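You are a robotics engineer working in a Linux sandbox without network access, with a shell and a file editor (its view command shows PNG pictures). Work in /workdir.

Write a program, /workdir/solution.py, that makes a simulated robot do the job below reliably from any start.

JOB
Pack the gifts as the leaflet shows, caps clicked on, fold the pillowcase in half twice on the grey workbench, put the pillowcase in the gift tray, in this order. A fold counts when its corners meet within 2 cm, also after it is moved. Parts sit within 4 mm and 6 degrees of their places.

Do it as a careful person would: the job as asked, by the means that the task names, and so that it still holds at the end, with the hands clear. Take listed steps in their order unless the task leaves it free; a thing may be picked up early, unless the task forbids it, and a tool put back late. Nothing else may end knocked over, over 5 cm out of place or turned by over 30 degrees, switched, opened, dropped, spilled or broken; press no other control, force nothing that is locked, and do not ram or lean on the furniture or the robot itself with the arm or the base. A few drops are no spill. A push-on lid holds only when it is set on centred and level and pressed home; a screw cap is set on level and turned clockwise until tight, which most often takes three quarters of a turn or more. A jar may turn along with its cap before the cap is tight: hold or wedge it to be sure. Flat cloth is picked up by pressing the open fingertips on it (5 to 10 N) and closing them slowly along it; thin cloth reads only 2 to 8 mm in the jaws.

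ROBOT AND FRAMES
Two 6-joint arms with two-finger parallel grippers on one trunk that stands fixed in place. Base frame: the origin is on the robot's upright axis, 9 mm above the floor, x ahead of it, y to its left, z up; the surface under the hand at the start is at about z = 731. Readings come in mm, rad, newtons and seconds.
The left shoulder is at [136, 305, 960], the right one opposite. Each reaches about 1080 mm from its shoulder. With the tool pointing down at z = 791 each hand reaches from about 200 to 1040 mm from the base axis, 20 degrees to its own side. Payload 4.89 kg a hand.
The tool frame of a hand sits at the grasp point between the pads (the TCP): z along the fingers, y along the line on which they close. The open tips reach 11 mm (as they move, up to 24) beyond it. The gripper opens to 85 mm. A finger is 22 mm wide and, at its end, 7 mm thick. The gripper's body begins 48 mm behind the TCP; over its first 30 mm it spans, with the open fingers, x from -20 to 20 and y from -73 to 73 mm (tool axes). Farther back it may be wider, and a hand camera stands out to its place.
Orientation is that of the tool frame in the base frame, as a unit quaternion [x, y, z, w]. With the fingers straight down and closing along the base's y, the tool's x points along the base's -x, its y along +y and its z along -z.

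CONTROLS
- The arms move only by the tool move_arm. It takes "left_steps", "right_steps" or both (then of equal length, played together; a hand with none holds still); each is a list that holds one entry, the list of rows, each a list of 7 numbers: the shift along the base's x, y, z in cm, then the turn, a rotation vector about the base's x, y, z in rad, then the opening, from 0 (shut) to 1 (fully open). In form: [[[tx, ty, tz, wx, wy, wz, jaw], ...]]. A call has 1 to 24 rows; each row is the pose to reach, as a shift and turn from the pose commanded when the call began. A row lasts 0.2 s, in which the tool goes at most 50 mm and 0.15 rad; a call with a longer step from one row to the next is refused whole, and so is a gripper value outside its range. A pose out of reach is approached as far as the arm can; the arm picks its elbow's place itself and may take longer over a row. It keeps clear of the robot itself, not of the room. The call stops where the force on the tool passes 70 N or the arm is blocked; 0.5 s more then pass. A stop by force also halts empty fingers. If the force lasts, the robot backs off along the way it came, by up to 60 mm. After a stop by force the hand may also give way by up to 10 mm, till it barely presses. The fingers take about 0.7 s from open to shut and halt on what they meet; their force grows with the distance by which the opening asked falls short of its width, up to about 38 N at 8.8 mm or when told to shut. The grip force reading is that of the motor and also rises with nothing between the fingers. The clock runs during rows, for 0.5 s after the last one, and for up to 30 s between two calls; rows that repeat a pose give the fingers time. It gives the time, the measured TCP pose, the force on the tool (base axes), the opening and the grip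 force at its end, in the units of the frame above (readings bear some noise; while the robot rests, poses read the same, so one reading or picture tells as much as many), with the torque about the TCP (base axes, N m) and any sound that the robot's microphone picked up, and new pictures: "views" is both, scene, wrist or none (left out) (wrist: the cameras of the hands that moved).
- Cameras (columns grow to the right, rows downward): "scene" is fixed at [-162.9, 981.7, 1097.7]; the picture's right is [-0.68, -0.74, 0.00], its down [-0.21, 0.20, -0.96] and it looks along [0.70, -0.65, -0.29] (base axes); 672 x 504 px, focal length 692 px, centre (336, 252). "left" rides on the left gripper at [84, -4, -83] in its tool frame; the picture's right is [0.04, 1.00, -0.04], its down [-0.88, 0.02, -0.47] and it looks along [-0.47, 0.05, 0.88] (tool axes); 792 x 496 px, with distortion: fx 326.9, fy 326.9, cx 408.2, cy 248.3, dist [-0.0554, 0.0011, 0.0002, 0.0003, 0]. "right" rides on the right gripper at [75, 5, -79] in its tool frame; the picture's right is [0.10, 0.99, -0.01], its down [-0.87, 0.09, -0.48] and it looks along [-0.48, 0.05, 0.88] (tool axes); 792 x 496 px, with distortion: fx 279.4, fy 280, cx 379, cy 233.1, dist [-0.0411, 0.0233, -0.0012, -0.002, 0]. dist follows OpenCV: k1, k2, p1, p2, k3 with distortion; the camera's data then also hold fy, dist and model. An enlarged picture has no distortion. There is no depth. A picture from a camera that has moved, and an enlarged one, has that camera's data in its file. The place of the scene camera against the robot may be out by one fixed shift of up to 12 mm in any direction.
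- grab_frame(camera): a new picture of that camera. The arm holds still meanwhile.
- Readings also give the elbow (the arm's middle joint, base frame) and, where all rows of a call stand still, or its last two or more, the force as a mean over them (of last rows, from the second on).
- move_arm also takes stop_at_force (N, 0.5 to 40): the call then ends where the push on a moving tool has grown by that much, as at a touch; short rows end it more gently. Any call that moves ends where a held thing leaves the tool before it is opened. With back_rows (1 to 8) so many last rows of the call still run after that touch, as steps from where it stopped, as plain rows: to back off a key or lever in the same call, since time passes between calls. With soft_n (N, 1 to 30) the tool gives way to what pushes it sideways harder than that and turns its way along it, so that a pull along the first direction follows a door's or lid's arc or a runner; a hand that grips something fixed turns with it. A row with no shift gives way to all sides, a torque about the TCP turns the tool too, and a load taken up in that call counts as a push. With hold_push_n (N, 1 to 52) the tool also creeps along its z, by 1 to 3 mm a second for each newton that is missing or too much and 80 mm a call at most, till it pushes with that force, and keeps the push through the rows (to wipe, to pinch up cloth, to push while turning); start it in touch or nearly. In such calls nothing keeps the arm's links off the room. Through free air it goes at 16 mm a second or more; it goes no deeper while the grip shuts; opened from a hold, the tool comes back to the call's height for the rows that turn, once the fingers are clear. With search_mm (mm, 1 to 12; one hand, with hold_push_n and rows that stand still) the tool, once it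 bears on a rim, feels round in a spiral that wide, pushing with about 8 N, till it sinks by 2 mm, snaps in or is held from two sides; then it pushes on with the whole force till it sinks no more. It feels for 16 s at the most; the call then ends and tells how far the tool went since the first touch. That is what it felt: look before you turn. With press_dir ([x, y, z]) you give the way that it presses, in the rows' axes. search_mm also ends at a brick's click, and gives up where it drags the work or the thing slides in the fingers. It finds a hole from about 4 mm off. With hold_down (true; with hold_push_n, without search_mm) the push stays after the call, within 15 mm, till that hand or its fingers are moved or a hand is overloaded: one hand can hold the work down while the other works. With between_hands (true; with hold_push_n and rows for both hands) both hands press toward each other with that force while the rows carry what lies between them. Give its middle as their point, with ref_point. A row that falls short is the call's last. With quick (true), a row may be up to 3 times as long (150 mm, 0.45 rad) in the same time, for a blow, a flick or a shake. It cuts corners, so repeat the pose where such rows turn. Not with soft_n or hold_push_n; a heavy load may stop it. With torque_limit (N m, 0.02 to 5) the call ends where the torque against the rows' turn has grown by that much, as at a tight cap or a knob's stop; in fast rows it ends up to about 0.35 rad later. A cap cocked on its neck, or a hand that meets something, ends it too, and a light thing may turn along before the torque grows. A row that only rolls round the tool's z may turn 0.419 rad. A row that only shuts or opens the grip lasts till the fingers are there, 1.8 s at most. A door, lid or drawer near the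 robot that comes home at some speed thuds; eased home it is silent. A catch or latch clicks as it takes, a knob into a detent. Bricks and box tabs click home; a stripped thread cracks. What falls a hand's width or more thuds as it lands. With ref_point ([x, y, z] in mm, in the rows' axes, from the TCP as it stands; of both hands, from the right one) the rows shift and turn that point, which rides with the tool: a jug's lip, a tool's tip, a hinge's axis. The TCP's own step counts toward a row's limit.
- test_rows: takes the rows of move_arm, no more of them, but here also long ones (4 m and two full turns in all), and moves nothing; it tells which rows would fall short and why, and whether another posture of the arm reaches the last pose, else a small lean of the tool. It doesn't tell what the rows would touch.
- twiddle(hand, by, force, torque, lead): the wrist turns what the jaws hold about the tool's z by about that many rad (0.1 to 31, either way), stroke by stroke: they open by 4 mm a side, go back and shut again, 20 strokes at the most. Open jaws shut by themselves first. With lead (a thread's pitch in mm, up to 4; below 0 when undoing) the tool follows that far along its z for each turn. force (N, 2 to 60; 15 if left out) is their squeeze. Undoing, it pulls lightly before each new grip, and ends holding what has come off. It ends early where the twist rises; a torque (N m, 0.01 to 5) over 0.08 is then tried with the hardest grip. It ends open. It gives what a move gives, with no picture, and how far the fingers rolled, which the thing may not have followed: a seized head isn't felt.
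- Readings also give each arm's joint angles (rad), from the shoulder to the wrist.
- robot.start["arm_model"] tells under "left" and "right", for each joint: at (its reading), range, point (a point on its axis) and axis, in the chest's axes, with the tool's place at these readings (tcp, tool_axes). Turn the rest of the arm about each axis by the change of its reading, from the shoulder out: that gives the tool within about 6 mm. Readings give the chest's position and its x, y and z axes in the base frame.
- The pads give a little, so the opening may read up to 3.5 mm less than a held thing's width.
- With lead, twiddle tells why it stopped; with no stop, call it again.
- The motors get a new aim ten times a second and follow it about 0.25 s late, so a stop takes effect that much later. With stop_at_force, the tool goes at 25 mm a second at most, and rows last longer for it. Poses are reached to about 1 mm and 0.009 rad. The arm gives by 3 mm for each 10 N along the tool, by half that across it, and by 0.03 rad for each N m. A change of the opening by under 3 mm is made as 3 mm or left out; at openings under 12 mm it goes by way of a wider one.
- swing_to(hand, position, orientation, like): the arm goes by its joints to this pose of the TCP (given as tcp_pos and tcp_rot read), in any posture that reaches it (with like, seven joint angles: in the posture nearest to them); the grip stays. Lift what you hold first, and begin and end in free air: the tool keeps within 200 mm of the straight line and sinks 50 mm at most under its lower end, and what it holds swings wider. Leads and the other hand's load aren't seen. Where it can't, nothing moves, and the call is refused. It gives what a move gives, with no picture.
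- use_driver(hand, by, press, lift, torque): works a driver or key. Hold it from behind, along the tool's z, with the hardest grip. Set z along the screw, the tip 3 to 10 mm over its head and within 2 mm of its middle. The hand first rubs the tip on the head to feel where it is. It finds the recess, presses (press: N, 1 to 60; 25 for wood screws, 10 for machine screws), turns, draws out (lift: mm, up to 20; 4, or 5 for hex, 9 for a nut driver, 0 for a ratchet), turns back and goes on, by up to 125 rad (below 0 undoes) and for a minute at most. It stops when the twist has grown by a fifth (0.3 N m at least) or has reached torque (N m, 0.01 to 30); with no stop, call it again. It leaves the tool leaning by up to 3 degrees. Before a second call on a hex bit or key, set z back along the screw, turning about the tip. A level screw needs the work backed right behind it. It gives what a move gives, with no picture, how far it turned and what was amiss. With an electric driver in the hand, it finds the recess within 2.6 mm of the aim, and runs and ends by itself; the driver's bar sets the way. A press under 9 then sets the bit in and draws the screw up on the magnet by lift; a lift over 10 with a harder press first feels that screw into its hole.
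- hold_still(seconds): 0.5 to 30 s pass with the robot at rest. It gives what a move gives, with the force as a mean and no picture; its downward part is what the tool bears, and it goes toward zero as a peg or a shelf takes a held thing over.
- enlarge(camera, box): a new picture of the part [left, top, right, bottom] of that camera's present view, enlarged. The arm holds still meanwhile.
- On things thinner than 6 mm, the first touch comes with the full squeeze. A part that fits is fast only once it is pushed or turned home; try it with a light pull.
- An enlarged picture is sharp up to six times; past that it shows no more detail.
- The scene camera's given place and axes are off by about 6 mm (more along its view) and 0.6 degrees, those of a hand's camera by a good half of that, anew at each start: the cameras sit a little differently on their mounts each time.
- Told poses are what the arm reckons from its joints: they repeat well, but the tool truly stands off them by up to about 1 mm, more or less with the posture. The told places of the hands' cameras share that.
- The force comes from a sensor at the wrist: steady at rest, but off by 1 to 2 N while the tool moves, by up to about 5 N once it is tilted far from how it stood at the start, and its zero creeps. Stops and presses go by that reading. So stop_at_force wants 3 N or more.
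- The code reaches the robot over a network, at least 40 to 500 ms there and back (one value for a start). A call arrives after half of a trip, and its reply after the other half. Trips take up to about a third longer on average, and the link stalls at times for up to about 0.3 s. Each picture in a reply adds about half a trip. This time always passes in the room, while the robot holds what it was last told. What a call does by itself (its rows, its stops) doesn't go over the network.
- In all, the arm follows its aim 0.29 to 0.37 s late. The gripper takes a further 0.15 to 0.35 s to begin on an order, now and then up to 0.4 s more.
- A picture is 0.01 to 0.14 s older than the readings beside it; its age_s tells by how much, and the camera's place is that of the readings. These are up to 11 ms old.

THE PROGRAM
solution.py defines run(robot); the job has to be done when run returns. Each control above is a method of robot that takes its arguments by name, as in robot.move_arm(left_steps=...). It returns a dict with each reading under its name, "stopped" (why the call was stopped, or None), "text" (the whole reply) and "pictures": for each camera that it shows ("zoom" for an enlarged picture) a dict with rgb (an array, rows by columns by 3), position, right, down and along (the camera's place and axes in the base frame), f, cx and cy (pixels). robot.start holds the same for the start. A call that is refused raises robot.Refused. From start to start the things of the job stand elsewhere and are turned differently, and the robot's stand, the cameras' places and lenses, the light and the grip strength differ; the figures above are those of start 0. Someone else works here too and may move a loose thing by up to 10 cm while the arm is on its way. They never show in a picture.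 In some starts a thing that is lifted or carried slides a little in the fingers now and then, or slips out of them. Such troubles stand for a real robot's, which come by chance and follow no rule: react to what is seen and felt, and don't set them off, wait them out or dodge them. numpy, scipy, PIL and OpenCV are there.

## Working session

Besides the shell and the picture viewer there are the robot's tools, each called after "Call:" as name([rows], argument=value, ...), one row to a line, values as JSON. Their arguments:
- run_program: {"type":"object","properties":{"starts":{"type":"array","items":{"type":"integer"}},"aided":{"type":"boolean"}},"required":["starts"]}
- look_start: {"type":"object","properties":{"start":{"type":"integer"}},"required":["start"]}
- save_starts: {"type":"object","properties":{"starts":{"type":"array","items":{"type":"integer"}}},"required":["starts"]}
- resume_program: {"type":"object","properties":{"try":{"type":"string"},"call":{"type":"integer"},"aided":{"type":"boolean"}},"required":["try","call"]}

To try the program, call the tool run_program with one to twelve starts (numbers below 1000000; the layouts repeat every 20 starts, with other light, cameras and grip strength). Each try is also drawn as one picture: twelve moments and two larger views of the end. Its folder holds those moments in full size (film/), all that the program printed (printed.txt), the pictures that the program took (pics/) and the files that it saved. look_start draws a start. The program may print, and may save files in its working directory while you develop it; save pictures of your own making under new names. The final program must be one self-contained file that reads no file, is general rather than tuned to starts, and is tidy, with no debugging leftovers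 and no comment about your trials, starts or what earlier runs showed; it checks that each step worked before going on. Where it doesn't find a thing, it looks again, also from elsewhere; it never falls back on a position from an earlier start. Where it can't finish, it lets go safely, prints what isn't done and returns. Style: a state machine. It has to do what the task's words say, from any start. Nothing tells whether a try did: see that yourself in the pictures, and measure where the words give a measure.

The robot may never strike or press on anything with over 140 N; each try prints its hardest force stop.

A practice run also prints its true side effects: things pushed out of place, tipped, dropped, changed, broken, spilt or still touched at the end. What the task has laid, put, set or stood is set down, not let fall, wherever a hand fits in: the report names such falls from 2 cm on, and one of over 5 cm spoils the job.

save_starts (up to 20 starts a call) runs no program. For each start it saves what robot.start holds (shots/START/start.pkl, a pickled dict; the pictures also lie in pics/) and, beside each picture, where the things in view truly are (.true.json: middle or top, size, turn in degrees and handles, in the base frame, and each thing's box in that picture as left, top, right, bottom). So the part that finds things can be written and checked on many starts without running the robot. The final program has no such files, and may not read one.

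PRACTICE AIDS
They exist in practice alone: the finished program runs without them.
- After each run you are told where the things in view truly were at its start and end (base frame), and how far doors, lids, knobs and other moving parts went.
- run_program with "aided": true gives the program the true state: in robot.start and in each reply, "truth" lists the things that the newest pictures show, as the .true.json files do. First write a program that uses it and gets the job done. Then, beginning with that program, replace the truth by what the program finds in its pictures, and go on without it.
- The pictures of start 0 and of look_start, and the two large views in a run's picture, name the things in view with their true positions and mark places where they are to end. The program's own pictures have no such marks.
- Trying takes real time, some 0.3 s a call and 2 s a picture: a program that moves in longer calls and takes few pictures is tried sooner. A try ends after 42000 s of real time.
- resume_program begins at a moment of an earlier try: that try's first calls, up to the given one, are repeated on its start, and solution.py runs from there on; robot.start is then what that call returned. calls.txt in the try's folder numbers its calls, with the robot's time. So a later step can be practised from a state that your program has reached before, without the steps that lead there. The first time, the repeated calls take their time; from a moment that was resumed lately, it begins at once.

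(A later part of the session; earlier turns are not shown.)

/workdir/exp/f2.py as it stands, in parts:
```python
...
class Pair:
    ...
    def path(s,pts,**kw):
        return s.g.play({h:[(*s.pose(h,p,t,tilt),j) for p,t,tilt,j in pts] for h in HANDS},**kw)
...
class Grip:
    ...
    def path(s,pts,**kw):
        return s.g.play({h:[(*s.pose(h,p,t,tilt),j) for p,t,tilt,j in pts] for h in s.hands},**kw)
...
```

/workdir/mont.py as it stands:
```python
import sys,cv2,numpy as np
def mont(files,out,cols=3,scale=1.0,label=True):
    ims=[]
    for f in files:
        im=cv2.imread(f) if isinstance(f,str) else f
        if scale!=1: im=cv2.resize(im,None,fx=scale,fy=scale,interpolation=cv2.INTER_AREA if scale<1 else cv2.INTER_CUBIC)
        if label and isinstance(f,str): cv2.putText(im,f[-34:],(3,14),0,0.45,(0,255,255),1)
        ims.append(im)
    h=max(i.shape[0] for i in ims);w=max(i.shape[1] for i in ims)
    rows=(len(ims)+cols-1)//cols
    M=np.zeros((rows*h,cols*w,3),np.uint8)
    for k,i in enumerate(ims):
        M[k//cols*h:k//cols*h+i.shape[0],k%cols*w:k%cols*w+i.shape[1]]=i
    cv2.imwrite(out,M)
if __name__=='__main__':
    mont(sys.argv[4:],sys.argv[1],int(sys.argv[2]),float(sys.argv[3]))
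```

Call:
run_program(starts=[2000,2001,2002,2003,2004,2005,2006,2007,2008,2009], aided=true)

```text
start 2000: the program ran to its end; ended at 60 s after 39 calls; force stops 0; side effects: none; picture: runs/024_start2000/film.png
truly, at the start (base frame, mm): pillow mist bottle middle [692.0, 629.0, 791.0], turned -49.0 degrees; sleep balm jar middle [500.0, 507.0, 761.0], turned 4.0 degrees; lavender oil bottle middle [606.0, 560.0, 779.0], turned 139.0 degrees; white spray cap middle [718.0, 522.0, 753.0], turned -111.0 degrees; balm lid middle [599.0, 443.0, 747.0], turned 126.0 degrees; pillowcase middle [688.0, 191.0, 731.0], its own corners [[452.0, 298.0, 732.0], [520.0, 4.0, 732.0], [914.0, 90.0, 733.0], [846.0, 383.0, 732.0]], 100% lying open; grey workbench top [865.0, 203.0, 731.0], turned -76.0 degrees; gift tray top [715.0, -178.0, 735.0], turned -76.0 degrees; small gift board middle [616.0, 522.0, 735.0], turned -65.0 degrees; gift tray middle [753.0, -169.0, 751.0], turned -76.0 degrees
truly, at the end (base frame, mm): pillow mist bottle middle [692.0, 629.0, 791.0], turned -49.0 degrees; sleep balm jar middle [500.0, 507.0, 761.0], turned 4.0 degrees; lavender oil bottle middle [606.0, 560.0, 779.0], turned 139.0 degrees; white spray cap middle [718.0, 522.0, 753.0], turned -111.0 degrees; balm lid middle [599.0, 443.0, 747.0], turned 126.0 degrees; pillowcase middle [688.0, 191.0, 731.0], its own corners [[452.0, 298.0, 732.0], [520.0, 4.0, 732.0], [914.0, 90.0, 733.0], [846.0, 383.0, 732.0]], 100% lying open; grey workbench top [865.0, 203.0, 731.0], turned -76.0 degrees; gift tray top [715.0, -178.0, 735.0], turned -76.0 degrees; small gift board middle [616.0, 522.0, 735.0], turned -65.0 degrees; gift tray middle [753.0, -169.0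, 751.0], turned -76.0 degrees

start 2001: the program ran to its end; ended at 74 s after 42 calls; force stops 0; side effects: none; picture: runs/024_start2001/film.png
truly, at the start (base frame, mm): pillow mist bottle middle [639.0, 324.0, 788.0], turned 152.0 degrees; sleep balm jar middle [489.0, 311.0, 761.0], turned -63.0 degrees; lavender oil bottle middle [625.0, 209.0, 777.0], turned -41.0 degrees; white spray cap middle [753.0, 230.0, 753.0], turned 15.0 degrees; balm lid middle [709.0, 295.0, 747.0], turned -1.0 degrees; pillowcase middle [638.0, -65.0, 732.0], its own corners [[434.0, 94.0, 732.0], [431.0, -208.0, 732.0], [833.0, -217.0, 733.0], [837.0, 84.0, 732.0]], 100% lying open; grey workbench top [812.0, -96.0, 731.0], turned -90.0 degrees; gift tray top [579.0, -430.0, 735.0], turned -90.0 degrees; small gift board middle [621.0, 269.0, 735.0], turned -110.0 degrees
truly, at the end (base frame, mm): pillow mist bottle middle [639.0, 324.0, 788.0], turned 152.0 degrees; sleep balm jar middle [489.0, 311.0, 761.0], turned -63.0 degrees; lavender oil bottle middle [625.0, 209.0, 777.0], turned -41.0 degrees; white spray cap middle [753.0, 230.0, 753.0], turned 15.0 degrees; balm lid middle [709.0, 295.0, 747.0], turned -1.0 degrees; pillowcase middle [638.0, -65.0, 732.0], its own corners [[434.0, 94.0, 732.0], [431.0, -208.0, 732.0], [833.0, -217.0, 733.0], [837.0, 84.0, 732.0]], 100% lying open; grey workbench top [812.0, -96.0, 731.0], turned -90.0 degrees; gift tray top [579.0, -430.0, 735.0], turned -90.0 degrees; small gift board middle [621.0, 269.0, 735.0], turned -110.0 degrees; gift tray middle [617.0, -430.0, 750.0], turned -90.0 degrees; gift set leaflet middle [1010.0, -68.0, 858.0], turned -85.0 degrees

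start 2002: the program ran to its end; ended at 67 s after 42 calls; force stops 0; side effects: none; picture: runs/024_start2002/film.png
truly, at the start (base frame, mm): pillow mist bottle middle [635.0, 298.0, 797.0], turned -36.0 degrees; sleep balm jar middle [423.0, 363.0, 765.0], turned 90.0 degrees; lavender oil bottle middle [471.0, 255.0, 786.0], turned 107.0 degrees; white spray cap middle [612.0, 198.0, 761.0], turned 61.0 degrees; balm lid middle [395.0, 218.0, 755.0], turned -38.0 degrees; pillowcase middle [519.0, -63.0, 740.0], its own corners [[335.0, 120.0, 740.0], [295.0, -179.0, 740.0], [694.0, -237.0, 741.0], [734.0, 61.0, 740.0]], 100% lying open; grey workbench top [688.0, -114.0, 739.0], turned -97.0 degrees; gift set leaflet middle [905.0, -176.0, 870.0], turned -117.0 degrees; small gift board middle [497.0, 267.0, 743.0], turned -97.0 degrees; gift tray middle [453.0, -423.0, 758.0], turned -97.0 degrees
truly, at the end (base frame, mm): pillow mist bottle middle [635.0, 298.0, 797.0], turned -36.0 degrees; sleep balm jar middle [423.0, 363.0, 765.0], turned 90.0 degrees; lavender oil bottle middle [471.0, 255.0, 786.0], turned 107.0 degrees; white spray cap middle [612.0, 198.0, 761.0], turned 61.0 degrees; balm lid middle [395.0, 218.0, 755.0], turned -38.0 degrees; pillowcase middle [519.0, -63.0, 740.0], its own corners [[335.0, 120.0, 740.0], [295.0, -179.0, 740.0], [694.0, -237.0, 741.0], [734.0, 61.0, 740.0]], 100% lying open; grey workbench top [688.0, -114.0, 739.0], turned -97.0 degrees; gift tray top [415.0, -418.0, 743.0], turned -97.0 degrees; small gift board middle [497.0, 267.0, 743.0], turned -97.0 degrees; gift tray middle [453.0, -423.0, 758.0], turned -97.0 degrees

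start 2003: the program ran to its end; ended at 71 s after 42 calls; force stops 0; side effects: none; picture: runs/024_start2003/film.png
truly, at the start (base frame, mm): pillow mist bottle middle [657.0, 317.0, 798.0], turned -26.0 degrees; sleep balm jar middle [437.0, 303.0, 767.0], turned 163.0 degrees; lavender oil bottle middle [507.0, 359.0, 786.0], turned -45.0 degrees; white spray cap middle [639.0, 359.0, 758.0], turned -110.0 degrees; balm lid middle [490.0, 230.0, 752.0], turned 162.0 degrees; pillowcase middle [558.0, -12.0, 737.0], its own corners [[353.0, 146.0, 737.0], [351.0, -156.0, 737.0], [754.0, -163.0, 738.0], [756.0, 138.0, 737.0]], 100% lying open; grey workbench top [732.0, -41.0, 736.0], turned -90.0 degrees; gift tray top [497.0, -377.0, 740.0], turned -90.0 degrees; small gift board middle [562.0, 317.0, 740.0], turned -63.0 degrees; gift tray middle [539.0, -377.0, 757.0], turned -90.0 degrees; gift set leaflet middle [957.0, -128.0, 878.0], turned -99.0 degrees
truly, at the end (base frame, mm): pillow mist bottle middle [657.0, 317.0, 798.0], turned -26.0 degrees; sleep balm jar middle [437.0, 303.0, 767.0], turned 163.0 degrees; lavender oil bottle middle [507.0, 359.0, 786.0], turned -45.0 degrees; white spray cap middle [639.0, 359.0, 758.0], turned -110.0 degrees; balm lid middle [490.0, 230.0, 752.0], turned 162.0 degrees; pillowcase middle [558.0, -12.0, 737.0], its own corners [[353.0, 146.0, 737.0], [351.0, -156.0, 737.0], [754.0, -163.0, 738.0], [756.0, 138.0, 737.0]], 100% lying open; grey workbench top [732.0, -41.0, 736.0], turned -90.0 degrees; gift tray top [497.0, -377.0, 740.0], turned -90.0 degrees; small gift board middle [562.0, 317.0, 740.0], turned -63.0 degrees; gift tray middle [539.0, -377.0, 757.0], turned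 -90.0 degrees

start 2004: the program ran to its end; ended at 66 s after 45 calls; force stops 0; side effects: none; picture: runs/024_start2004/film.png
truly, at the start (base frame, mm): pillow mist bottle middle [480.0, 418.0, 795.0], turned -55.0 degrees; sleep balm jar middle [420.0, 324.0, 759.0], turned -165.0 degrees; lavender oil bottle middle [671.0, 408.0, 784.0], turned -78.0 degrees; white spray cap middle [567.0, 419.0, 759.0], turned 160.0 degrees; balm lid middle [593.0, 349.0, 754.0], turned -82.0 degrees; pillowcase middle [576.0, 43.0, 738.0], its own corners [[369.0, 198.0, 739.0], [372.0, -104.0, 739.0], [774.0, -105.0, 740.0], [772.0, 196.0, 739.0]], 100% lying open; grey workbench top [751.0, 16.0, 738.0], turned -89.0 degrees; gift tray top [525.0, -323.0, 742.0], turned -89.0 degrees; small gift board middle [555.0, 390.0, 742.0], turned -106.0 degrees; gift tray middle [562.0, -323.0, 757.0], turned -89.0 degrees; gift set leaflet middle [945.0, 4.0, 875.0], turned -80.0 degrees
truly, at the end (base frame, mm): pillow mist bottle middle [480.0, 418.0, 795.0], turned -55.0 degrees; sleep balm jar middle [420.0, 324.0, 759.0], turned -165.0 degrees; lavender oil bottle middle [671.0, 408.0, 784.0], turned -78.0 degrees; white spray cap middle [567.0, 419.0, 759.0], turned 160.0 degrees; balm lid middle [593.0, 349.0, 754.0], turned -82.0 degrees; pillowcase middle [576.0, 43.0, 738.0], its own corners [[369.0, 198.0, 739.0], [372.0, -104.0, 739.0], [774.0, -105.0, 740.0], [772.0, 196.0, 739.0]], 100% lying open; grey workbench top [751.0, 16.0, 738.0], turned -89.0 degrees; gift tray top [525.0, -323.0, 742.0], turned -89.0 degrees; gift tray middle [562.0, -323.0, 757.0], turned -89.0 degrees; gift set leaflet middle [945.0, 4.0, 875.0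], turned -80.0 degrees

start 2005: the program ran to its end; ended at 63 s after 42 calls; force stops 0; side effects: none; picture: runs/024_start2005/film.png
truly, at the start (base frame, mm): pillow mist bottle middle [761.0, 227.0, 813.0], turned 27.0 degrees; sleep balm jar middle [575.0, 310.0, 781.0], turned -104.0 degrees; lavender oil bottle middle [538.0, 277.0, 800.0], turned -2.0 degrees; white spray cap middle [668.0, 425.0, 762.0], turned -10.0 degrees; balm lid middle [750.0, 346.0, 765.0], turned -46.0 degrees; pillowcase middle [643.0, -9.0, 749.0], its own corners [[462.0, 176.0, 749.0], [418.0, -122.0, 749.0], [815.0, -187.0, 751.0], [860.0, 111.0, 749.0]], 100% lying open; grey workbench top [811.0, -63.0, 748.0], turned -98.0 degrees; gift tray top [529.0, -362.0, 753.0], turned -98.0 degrees; small gift board middle [652.0, 311.0, 752.0], turned -101.0 degrees; gift tray middle [572.0, -368.0, 770.0], turned -98.0 degrees
truly, at the end (base frame, mm): pillow mist bottle middle [761.0, 227.0, 813.0], turned 27.0 degrees; sleep balm jar middle [575.0, 310.0, 781.0], turned -104.0 degrees; lavender oil bottle middle [538.0, 277.0, 800.0], turned -2.0 degrees; white spray cap middle [668.0, 425.0, 762.0], turned -10.0 degrees; balm lid middle [750.0, 346.0, 765.0], turned -46.0 degrees; pillowcase middle [643.0, -9.0, 749.0], its own corners [[462.0, 176.0, 749.0], [418.0, -122.0, 749.0], [815.0, -187.0, 751.0], [860.0, 111.0, 749.0]], 100% lying open; grey workbench top [811.0, -63.0, 748.0], turned -98.0 degrees; gift tray top [529.0, -362.0, 753.0], turned -98.0 degrees; small gift board middle [652.0, 311.0, 752.0], turned -101.0 degrees; gift tray middle [572.0, -368.0, 770.0], turned -98.0 degrees

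start 2006: the program ran to its end; ended at 80 s after 42 calls; force stops 0; side effects: none; picture: runs/024_start2006/film.png
truly, at the start (base frame, mm): pillow mist bottle middle [679.0, 155.0, 793.0], turned 26.0 degrees; sleep balm jar middle [639.0, 266.0, 762.0], turned -31.0 degrees; lavender oil bottle middle [582.0, 194.0, 780.0], turned 156.0 degrees; white spray cap middle [729.0, 132.0, 753.0], turned -175.0 degrees; balm lid middle [526.0, 215.0, 747.0], turned 77.0 degrees; pillowcase middle [600.0, -95.0, 731.0], its own corners [[430.0, 100.0, 731.0], [369.0, -195.0, 731.0], [763.0, -281.0, 733.0], [824.0, 14.0, 731.0]], 100% lying open; grey workbench top [765.0, -158.0, 731.0], turned -101.0 degrees; gift tray top [468.0, -441.0, 735.0], turned -101.0 degrees; small gift board middle [647.0, 223.0, 734.0], turned -106.0 degrees; gift tray middle [509.0, -449.0, 752.0], turned -101.0 degrees; gift set leaflet middle [978.0, -246.0, 859.0], turned -117.0 degrees
truly, at the end (base frame, mm): pillow mist bottle middle [679.0, 155.0, 793.0], turned 26.0 degrees; sleep balm jar middle [639.0, 266.0, 762.0], turned -31.0 degrees; lavender oil bottle middle [582.0, 194.0, 780.0], turned 156.0 degrees; white spray cap middle [729.0, 132.0, 753.0], turned -175.0 degrees; balm lid middle [526.0, 215.0, 747.0], turned 77.0 degrees; pillowcase middle [600.0, -95.0, 731.0], its own corners [[430.0, 100.0, 731.0], [369.0, -195.0, 731.0], [763.0, -281.0, 733.0], [824.0, 14.0, 731.0]], 100% lying open; grey workbench top [765.0, -158.0, 731.0], turned -101.0 degrees; gift tray top [468.0, -441.0, 735.0], turned -101.0 degrees; small gift board middle [647.0, 223.0, 734.0], turned -106.0 degrees; gift tray middle [509.0, -449.0, 752.0], turned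 -101.0 degrees; gift set leaflet middle [978.0, -246.0, 859.0], turned -117.0 degrees

start 2007: the program ran to its end; ended at 76 s after 42 calls; force stops 0; side effects: none; picture: runs/024_start2007/film.png
truly, at the start (base frame, mm): pillow mist bottle middle [569.0, 178.0, 799.0], turned -91.0 degrees; sleep balm jar middle [641.0, 262.0, 775.0], turned 179.0 degrees; lavender oil bottle middle [754.0, 289.0, 793.0], turned 111.0 degrees; white spray cap middle [703.0, 269.0, 766.0], turned -61.0 degrees; balm lid middle [818.0, 185.0, 759.0], turned -177.0 degrees; pillowcase middle [695.0, -99.0, 744.0], its own corners [[519.0, 90.0, 744.0], [468.0, -207.0, 744.0], [864.0, -280.0, 745.0], [915.0, 17.0, 744.0]], 100% lying open; grey workbench top [862.0, -156.0, 743.0], turned -99.0 degrees; gift tray top [575.0, -449.0, 747.0], turned -99.0 degrees; gift tray middle [617.0, -456.0, 764.0], turned -99.0 degrees; small gift board middle [769.0, 232.0, 747.0], turned -91.0 degrees; gift set leaflet middle [1030.0, -405.0, 882.0], turned -90.0 degrees
truly, at the end (base frame, mm): pillow mist bottle middle [569.0, 178.0, 799.0], turned -91.0 degrees; sleep balm jar middle [641.0, 262.0, 775.0], turned 179.0 degrees; lavender oil bottle middle [754.0, 289.0, 793.0], turned 111.0 degrees; white spray cap middle [703.0, 269.0, 766.0], turned -61.0 degrees; balm lid middle [818.0, 185.0, 759.0], turned -177.0 degrees; pillowcase middle [695.0, -99.0, 744.0], its own corners [[519.0, 90.0, 744.0], [468.0, -207.0, 744.0], [864.0, -280.0, 745.0], [915.0, 17.0, 744.0]], 100% lying open; grey workbench top [862.0, -156.0, 743.0], turned -99.0 degrees; gift tray top [575.0, -449.0, 747.0], turned -99.0 degrees; small gift board middle [769.0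, 232.0, 747.0], turned -91.0 degrees; gift tray middle [617.0, -456.0, 764.0], turned -99.0 degrees

start 2008: the program ran to its end; ended at 71 s after 45 calls; force stops 0; side effects: none; picture: runs/024_start2008/film.png
truly, at the start (base frame, mm): pillow mist bottle middle [598.0, 461.0, 810.0], turned 132.0 degrees; sleep balm jar middle [416.0, 514.0, 777.0], turned -55.0 degrees; lavender oil bottle middle [451.0, 429.0, 798.0], turned -88.0 degrees; white spray cap middle [553.0, 418.0, 772.0], turned -125.0 degrees; balm lid middle [656.0, 378.0, 766.0], turned 75.0 degrees; pillowcase middle [612.0, 130.0, 750.0], its own corners [[399.0, 278.0, 750.0], [412.0, -23.0, 750.0], [815.0, -11.0, 752.0], [802.0, 290.0, 750.0]], 100% lying open; grey workbench top [787.0, 110.0, 750.0], turned -87.0 degrees; gift tray top [570.0, -237.0, 753.0], turned -87.0 degrees; small gift board middle [560.0, 448.0, 754.0], turned -95.0 degrees; gift tray middle [610.0, -235.0, 769.0], turned -87.0 degrees
truly, at the end (base frame, mm): pillow mist bottle middle [598.0, 461.0, 810.0], turned 132.0 degrees; sleep balm jar middle [416.0, 514.0, 777.0], turned -55.0 degrees; lavender oil bottle middle [451.0, 429.0, 798.0], turned -88.0 degrees; white spray cap middle [553.0, 418.0, 772.0], turned -125.0 degrees; balm lid middle [656.0, 378.0, 766.0], turned 75.0 degrees; pillowcase middle [612.0, 130.0, 750.0], its own corners [[399.0, 278.0, 750.0], [412.0, -23.0, 750.0], [815.0, -11.0, 752.0], [802.0, 290.0, 750.0]], 100% lying open; grey workbench top [787.0, 110.0, 750.0], turned -87.0 degrees; gift tray top [570.0, -237.0, 753.0], turned -87.0 degrees; gift tray middle [610.0, -235.0, 769.0], turned -87.0 degrees; gift set leaflet middle [1027.0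, -101.0, 891.0], turned -85.0 degrees

start 2009: the program ran to its end; ended at 70 s after 43 calls; force stops 0; side effects: none; picture: runs/024_start2009/film.png
truly, at the start (base frame, mm): pillow mist bottle middle [771.0, 96.0, 799.0], turned 62.0 degrees; sleep balm jar middle [652.0, 238.0, 776.0], turned 154.0 degrees; lavender oil bottle middle [814.0, 312.0, 760.0], turned 167.0 degrees; white spray cap middle [843.0, 134.0, 767.0], turned 100.0 degrees; balm lid middle [687.0, 149.0, 760.0], turned 57.0 degrees; pillowcase middle [689.0, -140.0, 745.0], its own corners [[530.0, 64.0, 745.0], [453.0, -227.0, 745.0], [841.0, -335.0, 746.0], [918.0, -44.0, 745.0]], 100% lying open; grey workbench top [850.0, -212.0, 744.0], turned -104.0 degrees; gift tray top [538.0, -478.0, 748.0], turned -104.0 degrees; small gift board middle [749.0, 192.0, 748.0], turned -104.0 degrees; gift tray middle [578.0, -488.0, 765.0], turned -104.0 degrees
truly, at the end (base frame, mm): pillow mist bottle middle [771.0, 96.0, 799.0], turned 62.0 degrees; sleep balm jar middle [652.0, 238.0, 776.0], turned 154.0 degrees; lavender oil bottle middle [814.0, 312.0, 760.0], turned 167.0 degrees; white spray cap middle [843.0, 134.0, 767.0], turned 100.0 degrees; balm lid middle [687.0, 149.0, 760.0], turned 57.0 degrees; pillowcase middle [689.0, -140.0, 745.0], its own corners [[530.0, 64.0, 745.0], [453.0, -227.0, 745.0], [841.0, -335.0, 746.0], [918.0, -44.0, 745.0]], 100% lying open; grey workbench top [850.0, -212.0, 744.0], turned -104.0 degrees; gift tray top [538.0, -478.0, 748.0], turned -104.0 degrees; gift tray middle [578.0, -488.0, 765.0], turned -104.0 degrees; gift set leaflet middle [1050.0, -327.0, 881.0], turned -100.0 degrees
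```

```bash
cd /workdir; grep -E "view|\[(1|39|42)\]" runs/024_start2002/log.txt | cut -c1-150; python3 mont.py v/a.jpg 4 0.6 $(ls runs/024_start2002/pics/*.png | grep -v 000_)
```

```text
  [1] t=2.8 real=2  l:[429.7, 300.3, 1100.1] F[0.8, 0.1, -0.4] T[-0.02, 0.15, -0.01] o85.2 g0.1 r:[429.9, -299.6, 1099.8] F[-0.6, -1.0, 1.2] T[0.16, -
view left 0 0.0 125
view right 0 0.0 125
view left -1.2 0.05 185
view right -1.2 0.05 185
view left 1.2 0.05 185
view right 1.2 0.05 185
view left 0 -0.5 226
view right 0 -0.5 212
  [39] t=64.0 real=56  l:[394.8, 217.8, 879.7] F[0.7, 0.3, 0.5] T[-0.03, 0.11, 0.0] o85.2 g0.1  
```

View /workdir/v/a.jpg

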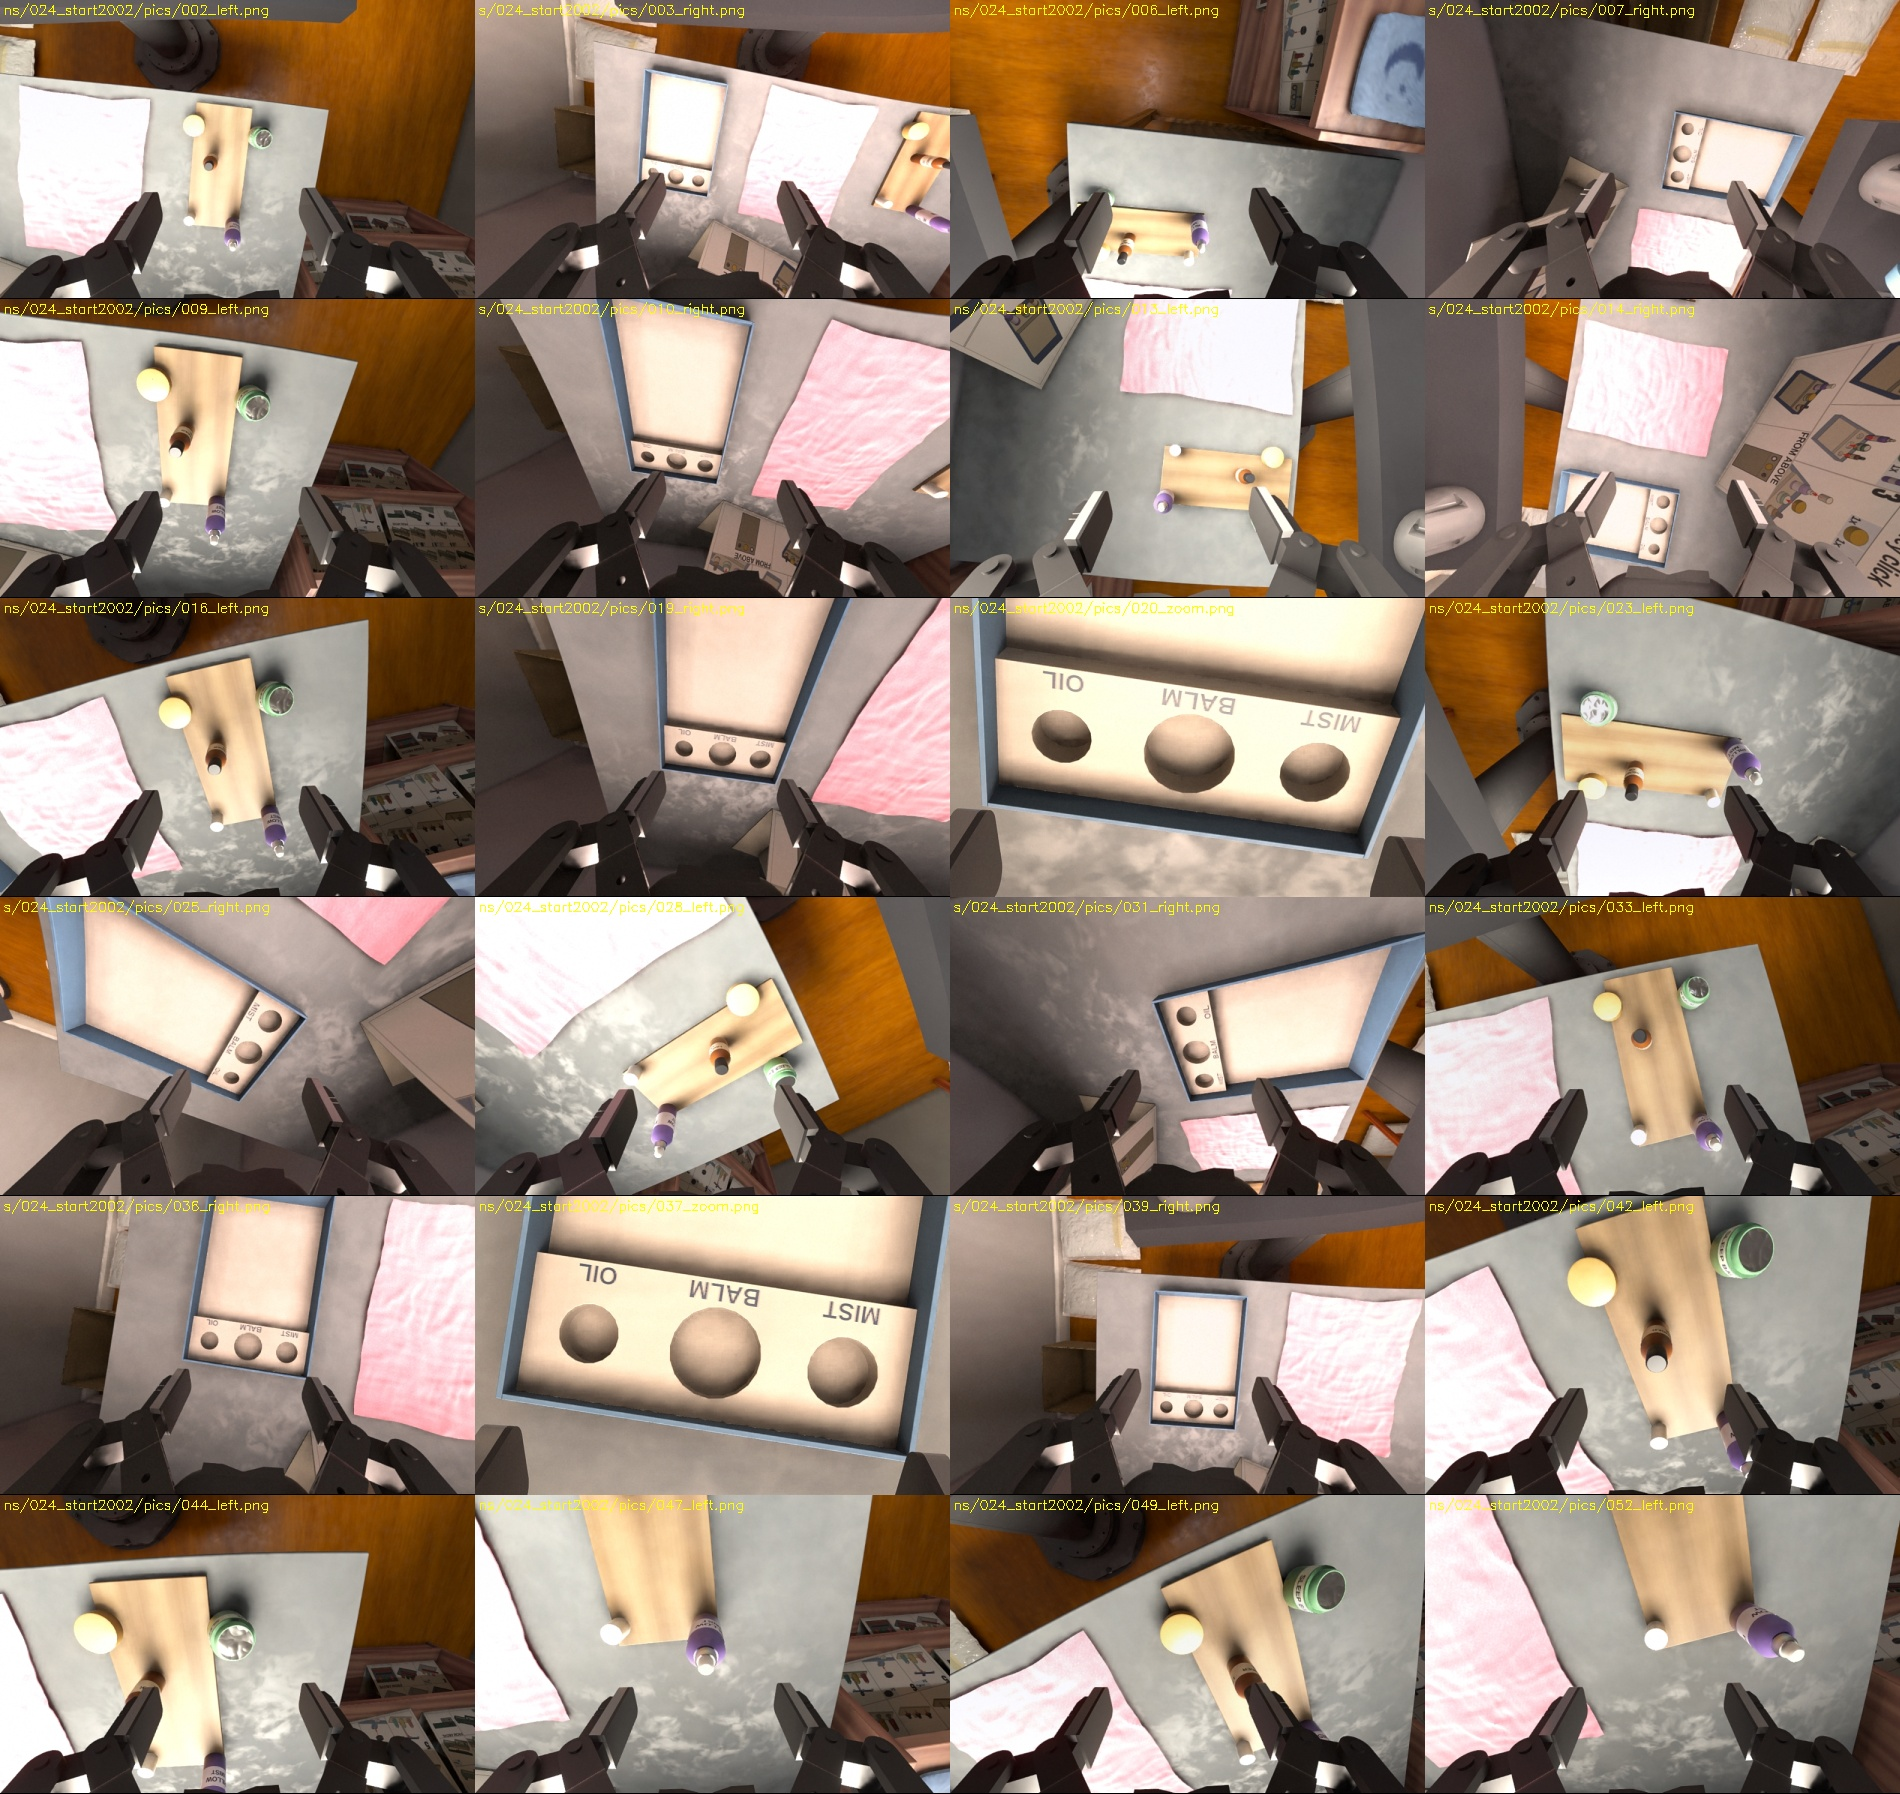

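Call:
run_program(starts=[2010,2011,2012,2013,2014,2015,2016,2017,2018,2019], aided=true)

```text
start 2010: the program ran to its end; ended at 67 s after 42 calls; force stops 0; side effects: none; picture: runs/025_start2010/film.png
truly, at the start (base frame, mm): pillow mist bottle middle [697.0, 281.0, 799.0], turned 156.0 degrees; sleep balm jar middle [488.0, 337.0, 768.0], turned 90.0 degrees; lavender oil bottle middle [733.0, 214.0, 787.0], turned -3.0 degrees; white spray cap middle [728.0, 346.0, 762.0], turned -174.0 degrees; balm lid middle [611.0, 272.0, 756.0], turned -81.0 degrees; pillowcase middle [609.0, -26.0, 741.0], its own corners [[428.0, 158.0, 741.0], [385.0, -140.0, 741.0], [783.0, -202.0, 743.0], [826.0, 96.0, 741.0]], 100% lying open; grey workbench top [778.0, -79.0, 740.0], turned -98.0 degrees; gift tray top [501.0, -380.0, 744.0], turned -98.0 degrees; small gift board middle [634.0, 313.0, 744.0], turned -109.0 degrees; gift tray middle [540.0, -385.0, 760.0], turned -98.0 degrees
truly, at the end (base frame, mm): pillow mist bottle middle [697.0, 281.0, 799.0], turned 156.0 degrees; sleep balm jar middle [488.0, 337.0, 768.0], turned 90.0 degrees; lavender oil bottle middle [733.0, 214.0, 787.0], turned -3.0 degrees; white spray cap middle [728.0, 346.0, 762.0], turned -174.0 degrees; balm lid middle [611.0, 272.0, 756.0], turned -81.0 degrees; pillowcase middle [609.0, -26.0, 741.0], its own corners [[428.0, 158.0, 741.0], [385.0, -140.0, 741.0], [783.0, -202.0, 743.0], [826.0, 96.0, 741.0]], 100% lying open; grey workbench top [778.0, -79.0, 740.0], turned -98.0 degrees; gift tray top [501.0, -380.0, 744.0], turned -98.0 degrees; small gift board middle [634.0, 313.0, 744.0], turned -109.0 degrees; gift tray middle [540.0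, -385.0, 760.0], turned -98.0 degrees

start 2011: the program ran to its end; ended at 73 s after 39 calls; force stops 0; side effects: none; picture: runs/025_start2011/film.png
truly, at the start (base frame, mm): pillow mist bottle middle [686.0, 474.0, 788.0], turned 19.0 degrees; sleep balm jar middle [471.0, 454.0, 760.0], turned -93.0 degrees; lavender oil bottle middle [604.0, 486.0, 777.0], turned 39.0 degrees; white spray cap middle [451.0, 379.0, 752.0], turned -112.0 degrees; balm lid middle [565.0, 428.0, 747.0], turned -178.0 degrees; pillowcase middle [686.0, 133.0, 731.0], its own corners [[451.0, 242.0, 731.0], [515.0, -52.0, 731.0], [910.0, 29.0, 733.0], [846.0, 323.0, 731.0]], 100% lying open; grey workbench top [862.0, 142.0, 731.0], turned -77.0 degrees; gift tray top [709.0, -236.0, 734.0], turned -77.0 degrees; small gift board middle [577.0, 458.0, 735.0], turned -77.0 degrees; gift tray middle [746.0, -227.0, 749.0], turned -77.0 degrees
truly, at the end (base frame, mm): pillow mist bottle middle [686.0, 474.0, 788.0], turned 19.0 degrees; sleep balm jar middle [471.0, 454.0, 760.0], turned -93.0 degrees; lavender oil bottle middle [604.0, 486.0, 777.0], turned 39.0 degrees; white spray cap middle [451.0, 379.0, 752.0], turned -112.0 degrees; balm lid middle [565.0, 428.0, 747.0], turned -178.0 degrees; pillowcase middle [686.0, 133.0, 731.0], its own corners [[451.0, 242.0, 731.0], [515.0, -52.0, 731.0], [910.0, 29.0, 733.0], [846.0, 323.0, 731.0]], 100% lying open; grey workbench top [862.0, 142.0, 731.0], turned -77.0 degrees; gift tray top [709.0, -236.0, 734.0], turned -77.0 degrees; small gift board middle [577.0, 458.0, 735.0], turned -77.0 degrees; gift tray middle [746.0, -227.0, 749.0], turned -77.0 degrees

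start 2012: the program ran to its end; ended at 68 s after 42 calls; force stops 0; side effects: none; picture: runs/025_start2012/film.png
truly, at the start (base frame, mm): pillow mist bottle middle [539.0, 95.0, 803.0], turned -4.0 degrees; sleep balm jar middle [502.0, 199.0, 772.0], turned 177.0 degrees; lavender oil bottle middle [641.0, 201.0, 790.0], turned -66.0 degrees; white spray cap middle [751.0, 102.0, 763.0], turned -3.0 degrees; balm lid middle [798.0, 147.0, 756.0], turned -66.0 degrees; pillowcase middle [602.0, -167.0, 740.0], its own corners [[441.0, 35.0, 740.0], [367.0, -257.0, 740.0], [756.0, -361.0, 742.0], [830.0, -69.0, 740.0]], 100% lying open; grey workbench top [764.0, -238.0, 740.0], turned -104.0 degrees; small gift board middle [649.0, 142.0, 744.0], turned -92.0 degrees; gift tray middle [495.0, -517.0, 761.0], turned -104.0 degrees; gift set leaflet middle [958.0, -319.0, 874.0], turned -104.0 degrees
truly, at the end (base frame, mm): pillow mist bottle middle [539.0, 95.0, 803.0], turned -4.0 degrees; sleep balm jar middle [502.0, 199.0, 772.0], turned 177.0 degrees; lavender oil bottle middle [641.0, 201.0, 790.0], turned -66.0 degrees; white spray cap middle [751.0, 102.0, 763.0], turned -3.0 degrees; balm lid middle [798.0, 147.0, 756.0], turned -66.0 degrees; pillowcase middle [602.0, -167.0, 740.0], its own corners [[441.0, 35.0, 740.0], [367.0, -257.0, 740.0], [756.0, -361.0, 742.0], [830.0, -69.0, 740.0]], 100% lying open; grey workbench top [764.0, -238.0, 740.0], turned -104.0 degrees; gift tray top [453.0, -507.0, 744.0], turned -104.0 degrees; small gift board middle [649.0, 142.0, 744.0], turned -92.0 degrees; gift tray middle [495.0, -517.0, 761.0], turned -104.0 degrees

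start 2013: the program ran to its end; ended at 62 s after 39 calls; force stops 0; side effects: none; picture: runs/025_start2013/film.png
truly, at the start (base frame, mm): pillow mist bottle middle [616.0, 467.0, 796.0], turned 94.0 degrees; sleep balm jar middle [378.0, 436.0, 765.0], turned -8.0 degrees; lavender oil bottle middle [450.0, 527.0, 784.0], turned -128.0 degrees; white spray cap middle [457.0, 462.0, 756.0], turned -153.0 degrees; balm lid middle [496.0, 393.0, 746.0], turned -2.0 degrees; pillowcase middle [614.0, 148.0, 734.0], its own corners [[378.0, 253.0, 734.0], [448.0, -41.0, 734.0], [841.0, 48.0, 735.0], [771.0, 341.0, 734.0]], 100% lying open; grey workbench top [791.0, 161.0, 733.0], turned -76.0 degrees; gift tray top [641.0, -221.0, 737.0], turned -76.0 degrees; small gift board middle [493.0, 489.0, 737.0], turned -68.0 degrees; gift tray middle [682.0, -211.0, 754.0], turned -76.0 degrees
truly, at the end (base frame, mm): pillow mist bottle middle [616.0, 467.0, 796.0], turned 94.0 degrees; sleep balm jar middle [378.0, 436.0, 765.0], turned -8.0 degrees; lavender oil bottle middle [450.0, 527.0, 784.0], turned -128.0 degrees; white spray cap middle [457.0, 462.0, 756.0], turned -153.0 degrees; balm lid middle [496.0, 393.0, 746.0], turned -2.0 degrees; pillowcase middle [614.0, 148.0, 734.0], its own corners [[378.0, 253.0, 734.0], [448.0, -41.0, 734.0], [841.0, 48.0, 735.0], [771.0, 341.0, 734.0]], 100% lying open; grey workbench top [791.0, 161.0, 733.0], turned -76.0 degrees; gift tray top [641.0, -221.0, 737.0], turned -76.0 degrees; small gift board middle [493.0, 489.0, 737.0], turned -68.0 degrees; gift tray middle [682.0, -211.0, 754.0], turned -76.0 degrees

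start 2014: the program ran to its end; ended at 72 s after 42 calls; force stops 0; side effects: none; picture: runs/025_start2014/film.png
truly, at the start (base frame, mm): pillow mist bottle middle [717.0, 475.0, 809.0], turned 6.0 degrees; sleep balm jar middle [439.0, 389.0, 776.0], turned 74.0 degrees; lavender oil bottle middle [626.0, 459.0, 797.0], turned 33.0 degrees; white spray cap middle [514.0, 507.0, 772.0], turned -22.0 degrees; balm lid middle [444.0, 532.0, 766.0], turned -106.0 degrees; pillowcase middle [692.0, 160.0, 750.0], its own corners [[456.0, 266.0, 750.0], [524.0, -27.0, 750.0], [917.0, 59.0, 752.0], [849.0, 353.0, 750.0]], 100% lying open; grey workbench top [868.0, 172.0, 750.0], turned -76.0 degrees; gift tray top [720.0, -208.0, 753.0], turned -76.0 degrees; small gift board middle [574.0, 502.0, 754.0], turned -77.0 degrees; gift tray middle [758.0, -199.0, 769.0], turned -76.0 degrees
truly, at the end (base frame, mm): pillow mist bottle middle [717.0, 475.0, 809.0], turned 6.0 degrees; sleep balm jar middle [439.0, 389.0, 776.0], turned 74.0 degrees; lavender oil bottle middle [626.0, 459.0, 797.0], turned 33.0 degrees; white spray cap middle [514.0, 507.0, 772.0], turned -22.0 degrees; balm lid middle [444.0, 532.0, 766.0], turned -106.0 degrees; pillowcase middle [692.0, 160.0, 750.0], its own corners [[456.0, 266.0, 750.0], [524.0, -27.0, 750.0], [917.0, 59.0, 752.0], [849.0, 353.0, 750.0]], 100% lying open; grey workbench top [868.0, 172.0, 750.0], turned -76.0 degrees; gift tray top [720.0, -208.0, 753.0], turned -76.0 degrees; gift tray middle [758.0, -199.0, 769.0], turned -76.0 degrees; gift set leaflet middle [1078.0, 123.0, 883.0], turned -90.0 degrees

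start 2015: the program ran to its end; ended at 62 s after 42 calls; force stops 0; side effects: none; picture: runs/025_start2015/film.png
truly, at the start (base frame, mm): pillow mist bottle middle [499.0, 318.0, 779.0], turned 36.0 degrees; sleep balm jar middle [786.0, 440.0, 751.0], turned -68.0 degrees; lavender oil bottle middle [582.0, 460.0, 776.0], turned -146.0 degrees; white spray cap middle [630.0, 378.0, 752.0], turned -155.0 degrees; balm lid middle [707.0, 410.0, 746.0], turned 17.0 degrees; pillowcase middle [627.0, 47.0, 731.0], its own corners [[441.0, 227.0, 731.0], [406.0, -73.0, 731.0], [805.0, -124.0, 733.0], [840.0, 175.0, 731.0]], 100% lying open; grey workbench top [797.0, -1.0, 731.0], turned -96.0 degrees; gift tray top [531.0, -309.0, 734.0], turned -96.0 degrees; gift tray middle [567.0, -313.0, 749.0], turned -96.0 degrees; gift set leaflet middle [976.0, -174.0, 858.0], turned -81.0 degrees; small gift board middle [637.0, 389.0, 735.0], turned -109.0 degrees
truly, at the end (base frame, mm): pillow mist bottle middle [499.0, 318.0, 779.0], turned 36.0 degrees; sleep balm jar middle [786.0, 440.0, 751.0], turned -68.0 degrees; lavender oil bottle middle [582.0, 460.0, 776.0], turned -146.0 degrees; white spray cap middle [630.0, 378.0, 752.0], turned -155.0 degrees; balm lid middle [707.0, 410.0, 746.0], turned 17.0 degrees; pillowcase middle [627.0, 47.0, 731.0], its own corners [[441.0, 227.0, 731.0], [406.0, -73.0, 731.0], [805.0, -124.0, 733.0], [840.0, 175.0, 731.0]], 100% lying open; grey workbench top [797.0, -1.0, 731.0], turned -96.0 degrees; gift tray top [531.0, -309.0, 734.0], turned -96.0 degrees; small gift board middle [637.0, 389.0, 735.0], turned -109.0 degrees; gift tray middle [567.0, -313.0, 749.0], turned -96.0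 degrees

start 2016: the program ran to its end; ended at 65 s after 42 calls; force stops 0; side effects: none; picture: runs/025_start2016/film.png
truly, at the start (base frame, mm): pillow mist bottle middle [500.0, 292.0, 807.0], turned 131.0 degrees; sleep balm jar middle [496.0, 410.0, 771.0], turned -48.0 degrees; lavender oil bottle middle [802.0, 256.0, 764.0], turned 86.0 degrees; white spray cap middle [669.0, 210.0, 761.0], turned -8.0 degrees; balm lid middle [579.0, 331.0, 765.0], turned -3.0 degrees; pillowcase middle [607.0, -11.0, 750.0], its own corners [[432.0, 180.0, 750.0], [378.0, -117.0, 750.0], [774.0, -194.0, 751.0], [828.0, 102.0, 750.0]], 100% lying open; grey workbench top [773.0, -71.0, 749.0], turned -100.0 degrees; gift tray top [486.0, -361.0, 753.0], turned -100.0 degrees; small gift board middle [621.0, 310.0, 753.0], turned -92.0 degrees; gift tray middle [524.0, -367.0, 768.0], turned -100.0 degrees; gift set leaflet middle [923.0, -253.0, 876.0], turned -88.0 degrees
truly, at the end (base frame, mm): pillow mist bottle middle [500.0, 292.0, 807.0], turned 131.0 degrees; sleep balm jar middle [496.0, 410.0, 771.0], turned -48.0 degrees; lavender oil bottle middle [802.0, 256.0, 764.0], turned 86.0 degrees; white spray cap middle [669.0, 210.0, 761.0], turned -8.0 degrees; balm lid middle [579.0, 331.0, 765.0], turned -3.0 degrees; pillowcase middle [607.0, -11.0, 750.0], its own corners [[432.0, 180.0, 750.0], [378.0, -117.0, 750.0], [774.0, -194.0, 751.0], [828.0, 102.0, 750.0]], 100% lying open; grey workbench top [773.0, -71.0, 749.0], turned -100.0 degrees; gift tray top [486.0, -361.0, 753.0], turned -100.0 degrees; small gift board middle [621.0, 310.0, 753.0], turned -92.0 degrees; gift tray middle [524.0, -367.0, 768.0],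 turned -100.0 degrees

start 2017: the program ran to its end; ended at 85 s after 45 calls; force stops 0; side effects: none; picture: runs/025_start2017/film.png
truly, at the start (base frame, mm): pillow mist bottle middle [664.0, 523.0, 754.0], turned 122.0 degrees; sleep balm jar middle [415.0, 399.0, 766.0], turned 150.0 degrees; lavender oil bottle middle [636.0, 381.0, 776.0], turned 119.0 degrees; white spray cap middle [501.0, 461.0, 758.0], turned 21.0 degrees; balm lid middle [451.0, 310.0, 751.0], turned -104.0 degrees; pillowcase middle [603.0, 79.0, 735.0], its own corners [[378.0, 207.0, 736.0], [419.0, -92.0, 736.0], [818.0, -43.0, 737.0], [778.0, 256.0, 736.0]], 100% lying open; grey workbench top [780.0, 75.0, 735.0], turned -82.0 degrees; gift tray top [594.0, -291.0, 739.0], turned -82.0 degrees; small gift board middle [494.0, 405.0, 739.0], turned -60.0 degrees; gift tray middle [635.0, -285.0, 755.0], turned -82.0 degrees
truly, at the end (base frame, mm): pillow mist bottle middle [664.0, 523.0, 754.0], turned 122.0 degrees; sleep balm jar middle [415.0, 399.0, 766.0], turned 150.0 degrees; lavender oil bottle middle [636.0, 381.0, 776.0], turned 119.0 degrees; white spray cap middle [501.0, 461.0, 758.0], turned 21.0 degrees; balm lid middle [451.0, 310.0, 751.0], turned -104.0 degrees; pillowcase middle [603.0, 79.0, 735.0], its own corners [[378.0, 207.0, 736.0], [419.0, -92.0, 736.0], [818.0, -43.0, 737.0], [778.0, 256.0, 736.0]], 100% lying open; grey workbench top [780.0, 75.0, 735.0], turned -82.0 degrees; gift tray top [594.0, -291.0, 739.0], turned -82.0 degrees; gift tray middle [635.0, -285.0, 755.0], turned -82.0 degrees; gift set leaflet middle [1017.0, -106.0, 862.0], turned -73.0 degrees

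start 2018: the program ran to its end; ended at 70 s after 42 calls; force stops 0; side effects: none; picture: runs/025_start2018/film.png
truly, at the start (base frame, mm): pillow mist bottle middle [390.0, 250.0, 801.0], turned 31.0 degrees; sleep balm jar middle [364.0, 327.0, 769.0], turned -123.0 degrees; lavender oil bottle middle [548.0, 390.0, 788.0], turned -179.0 degrees; white spray cap middle [478.0, 266.0, 760.0], turned -170.0 degrees; balm lid middle [634.0, 281.0, 753.0], turned -6.0 degrees; pillowcase middle [545.0, 12.0, 737.0], its own corners [[338.0, 167.0, 737.0], [340.0, -134.0, 737.0], [743.0, -136.0, 739.0], [741.0, 165.0, 737.0]], 100% lying open; grey workbench top [720.0, -15.0, 737.0], turned -89.0 degrees; gift tray top [487.0, -354.0, 741.0], turned -89.0 degrees; small gift board middle [504.0, 322.0, 740.0], turned -82.0 degrees; gift tray middle [530.0, -353.0, 758.0], turned -89.0 degrees; gift set leaflet middle [911.0, -75.0, 878.0], turned -71.0 degrees
truly, at the end (base frame, mm): pillow mist bottle middle [390.0, 250.0, 801.0], turned 31.0 degrees; sleep balm jar middle [364.0, 327.0, 769.0], turned -123.0 degrees; lavender oil bottle middle [548.0, 390.0, 788.0], turned -179.0 degrees; white spray cap middle [478.0, 266.0, 760.0], turned -170.0 degrees; balm lid middle [634.0, 281.0, 753.0], turned -6.0 degrees; pillowcase middle [545.0, 12.0, 737.0], its own corners [[338.0, 167.0, 737.0], [340.0, -134.0, 737.0], [743.0, -136.0, 739.0], [741.0, 165.0, 737.0]], 100% lying open; grey workbench top [720.0, -15.0, 737.0], turned -89.0 degrees; gift tray top [487.0, -354.0, 741.0], turned -89.0 degrees; small gift board middle [504.0, 322.0, 740.0], turned -82.0 degrees; gift tray middle [530.0, -353.0, 758.0], turned -89.0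 degrees

start 2019: the program ran to its end; ended at 72 s after 42 calls; force stops 0; side effects: none; picture: runs/025_start2019/film.png
truly, at the start (base frame, mm): pillow mist bottle middle [602.0, 481.0, 747.0], turned 3.0 degrees; sleep balm jar middle [379.0, 308.0, 755.0], turned 33.0 degrees; lavender oil bottle middle [539.0, 437.0, 768.0], turned 25.0 degrees; white spray cap middle [417.0, 389.0, 751.0], turned -164.0 degrees; balm lid middle [474.0, 436.0, 742.0], turned -97.0 degrees; pillowcase middle [576.0, 67.0, 731.0], its own corners [[359.0, 207.0, 731.0], [382.0, -94.0, 731.0], [784.0, -67.0, 732.0], [761.0, 233.0, 731.0]], 100% lying open; grey workbench top [753.0, 52.0, 730.0], turned -85.0 degrees; gift tray top [550.0, -302.0, 734.0], turned -85.0 degrees; small gift board middle [530.0, 344.0, 734.0], turned -90.0 degrees; gift tray middle [587.0, -299.0, 749.0], turned -85.0 degrees
truly, at the end (base frame, mm): pillow mist bottle middle [602.0, 481.0, 747.0], turned 3.0 degrees; sleep balm jar middle [379.0, 308.0, 755.0], turned 33.0 degrees; lavender oil bottle middle [539.0, 437.0, 768.0], turned 25.0 degrees; white spray cap middle [417.0, 389.0, 751.0], turned -164.0 degrees; balm lid middle [474.0, 436.0, 742.0], turned -97.0 degrees; pillowcase middle [576.0, 67.0, 731.0], its own corners [[359.0, 207.0, 731.0], [382.0, -94.0, 731.0], [784.0, -67.0, 732.0], [761.0, 233.0, 731.0]], 100% lying open; grey workbench top [753.0, 52.0, 730.0], turned -85.0 degrees; gift tray top [550.0, -302.0, 734.0], turned -85.0 degrees; small gift board middle [530.0, 344.0, 734.0], turned -90.0 degrees; gift tray middle [587.0, -299.0, 749.0], turned -85.0 degrees
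```

```bash
cd /workdir && cat > dev/data.py <<'E'
import pickle,glob,numpy as np,cv2,sys
sys.path.insert(0,'/workdir')
from mont import mont
np.set_printoptions(precision=1, suppress=True, linewidth=170)
def load(k): return pickle.load(open(sorted(glob.glob(f'/workdir/runs/*_start{k}/data.pkl'))[-1],'rb'))
E
python3 - <<'E'
exec(open('/workdir/dev/data.py').read())
ims=[]
for k in range(2000,2020):
    d=load(k); v=[x for x in d['D'] if x['tag']=='near' and x['hand']=='left'][0]
    im=v['pic']['rgb'][40:440,160:640,::-1].copy(); cv2.putText(im,str(k),(3,14),0,0.5,(0,255,255),1); ims.append(im)
mont(ims,'v/a.jpg',5,0.8)
E
```

```text
(no output)
```

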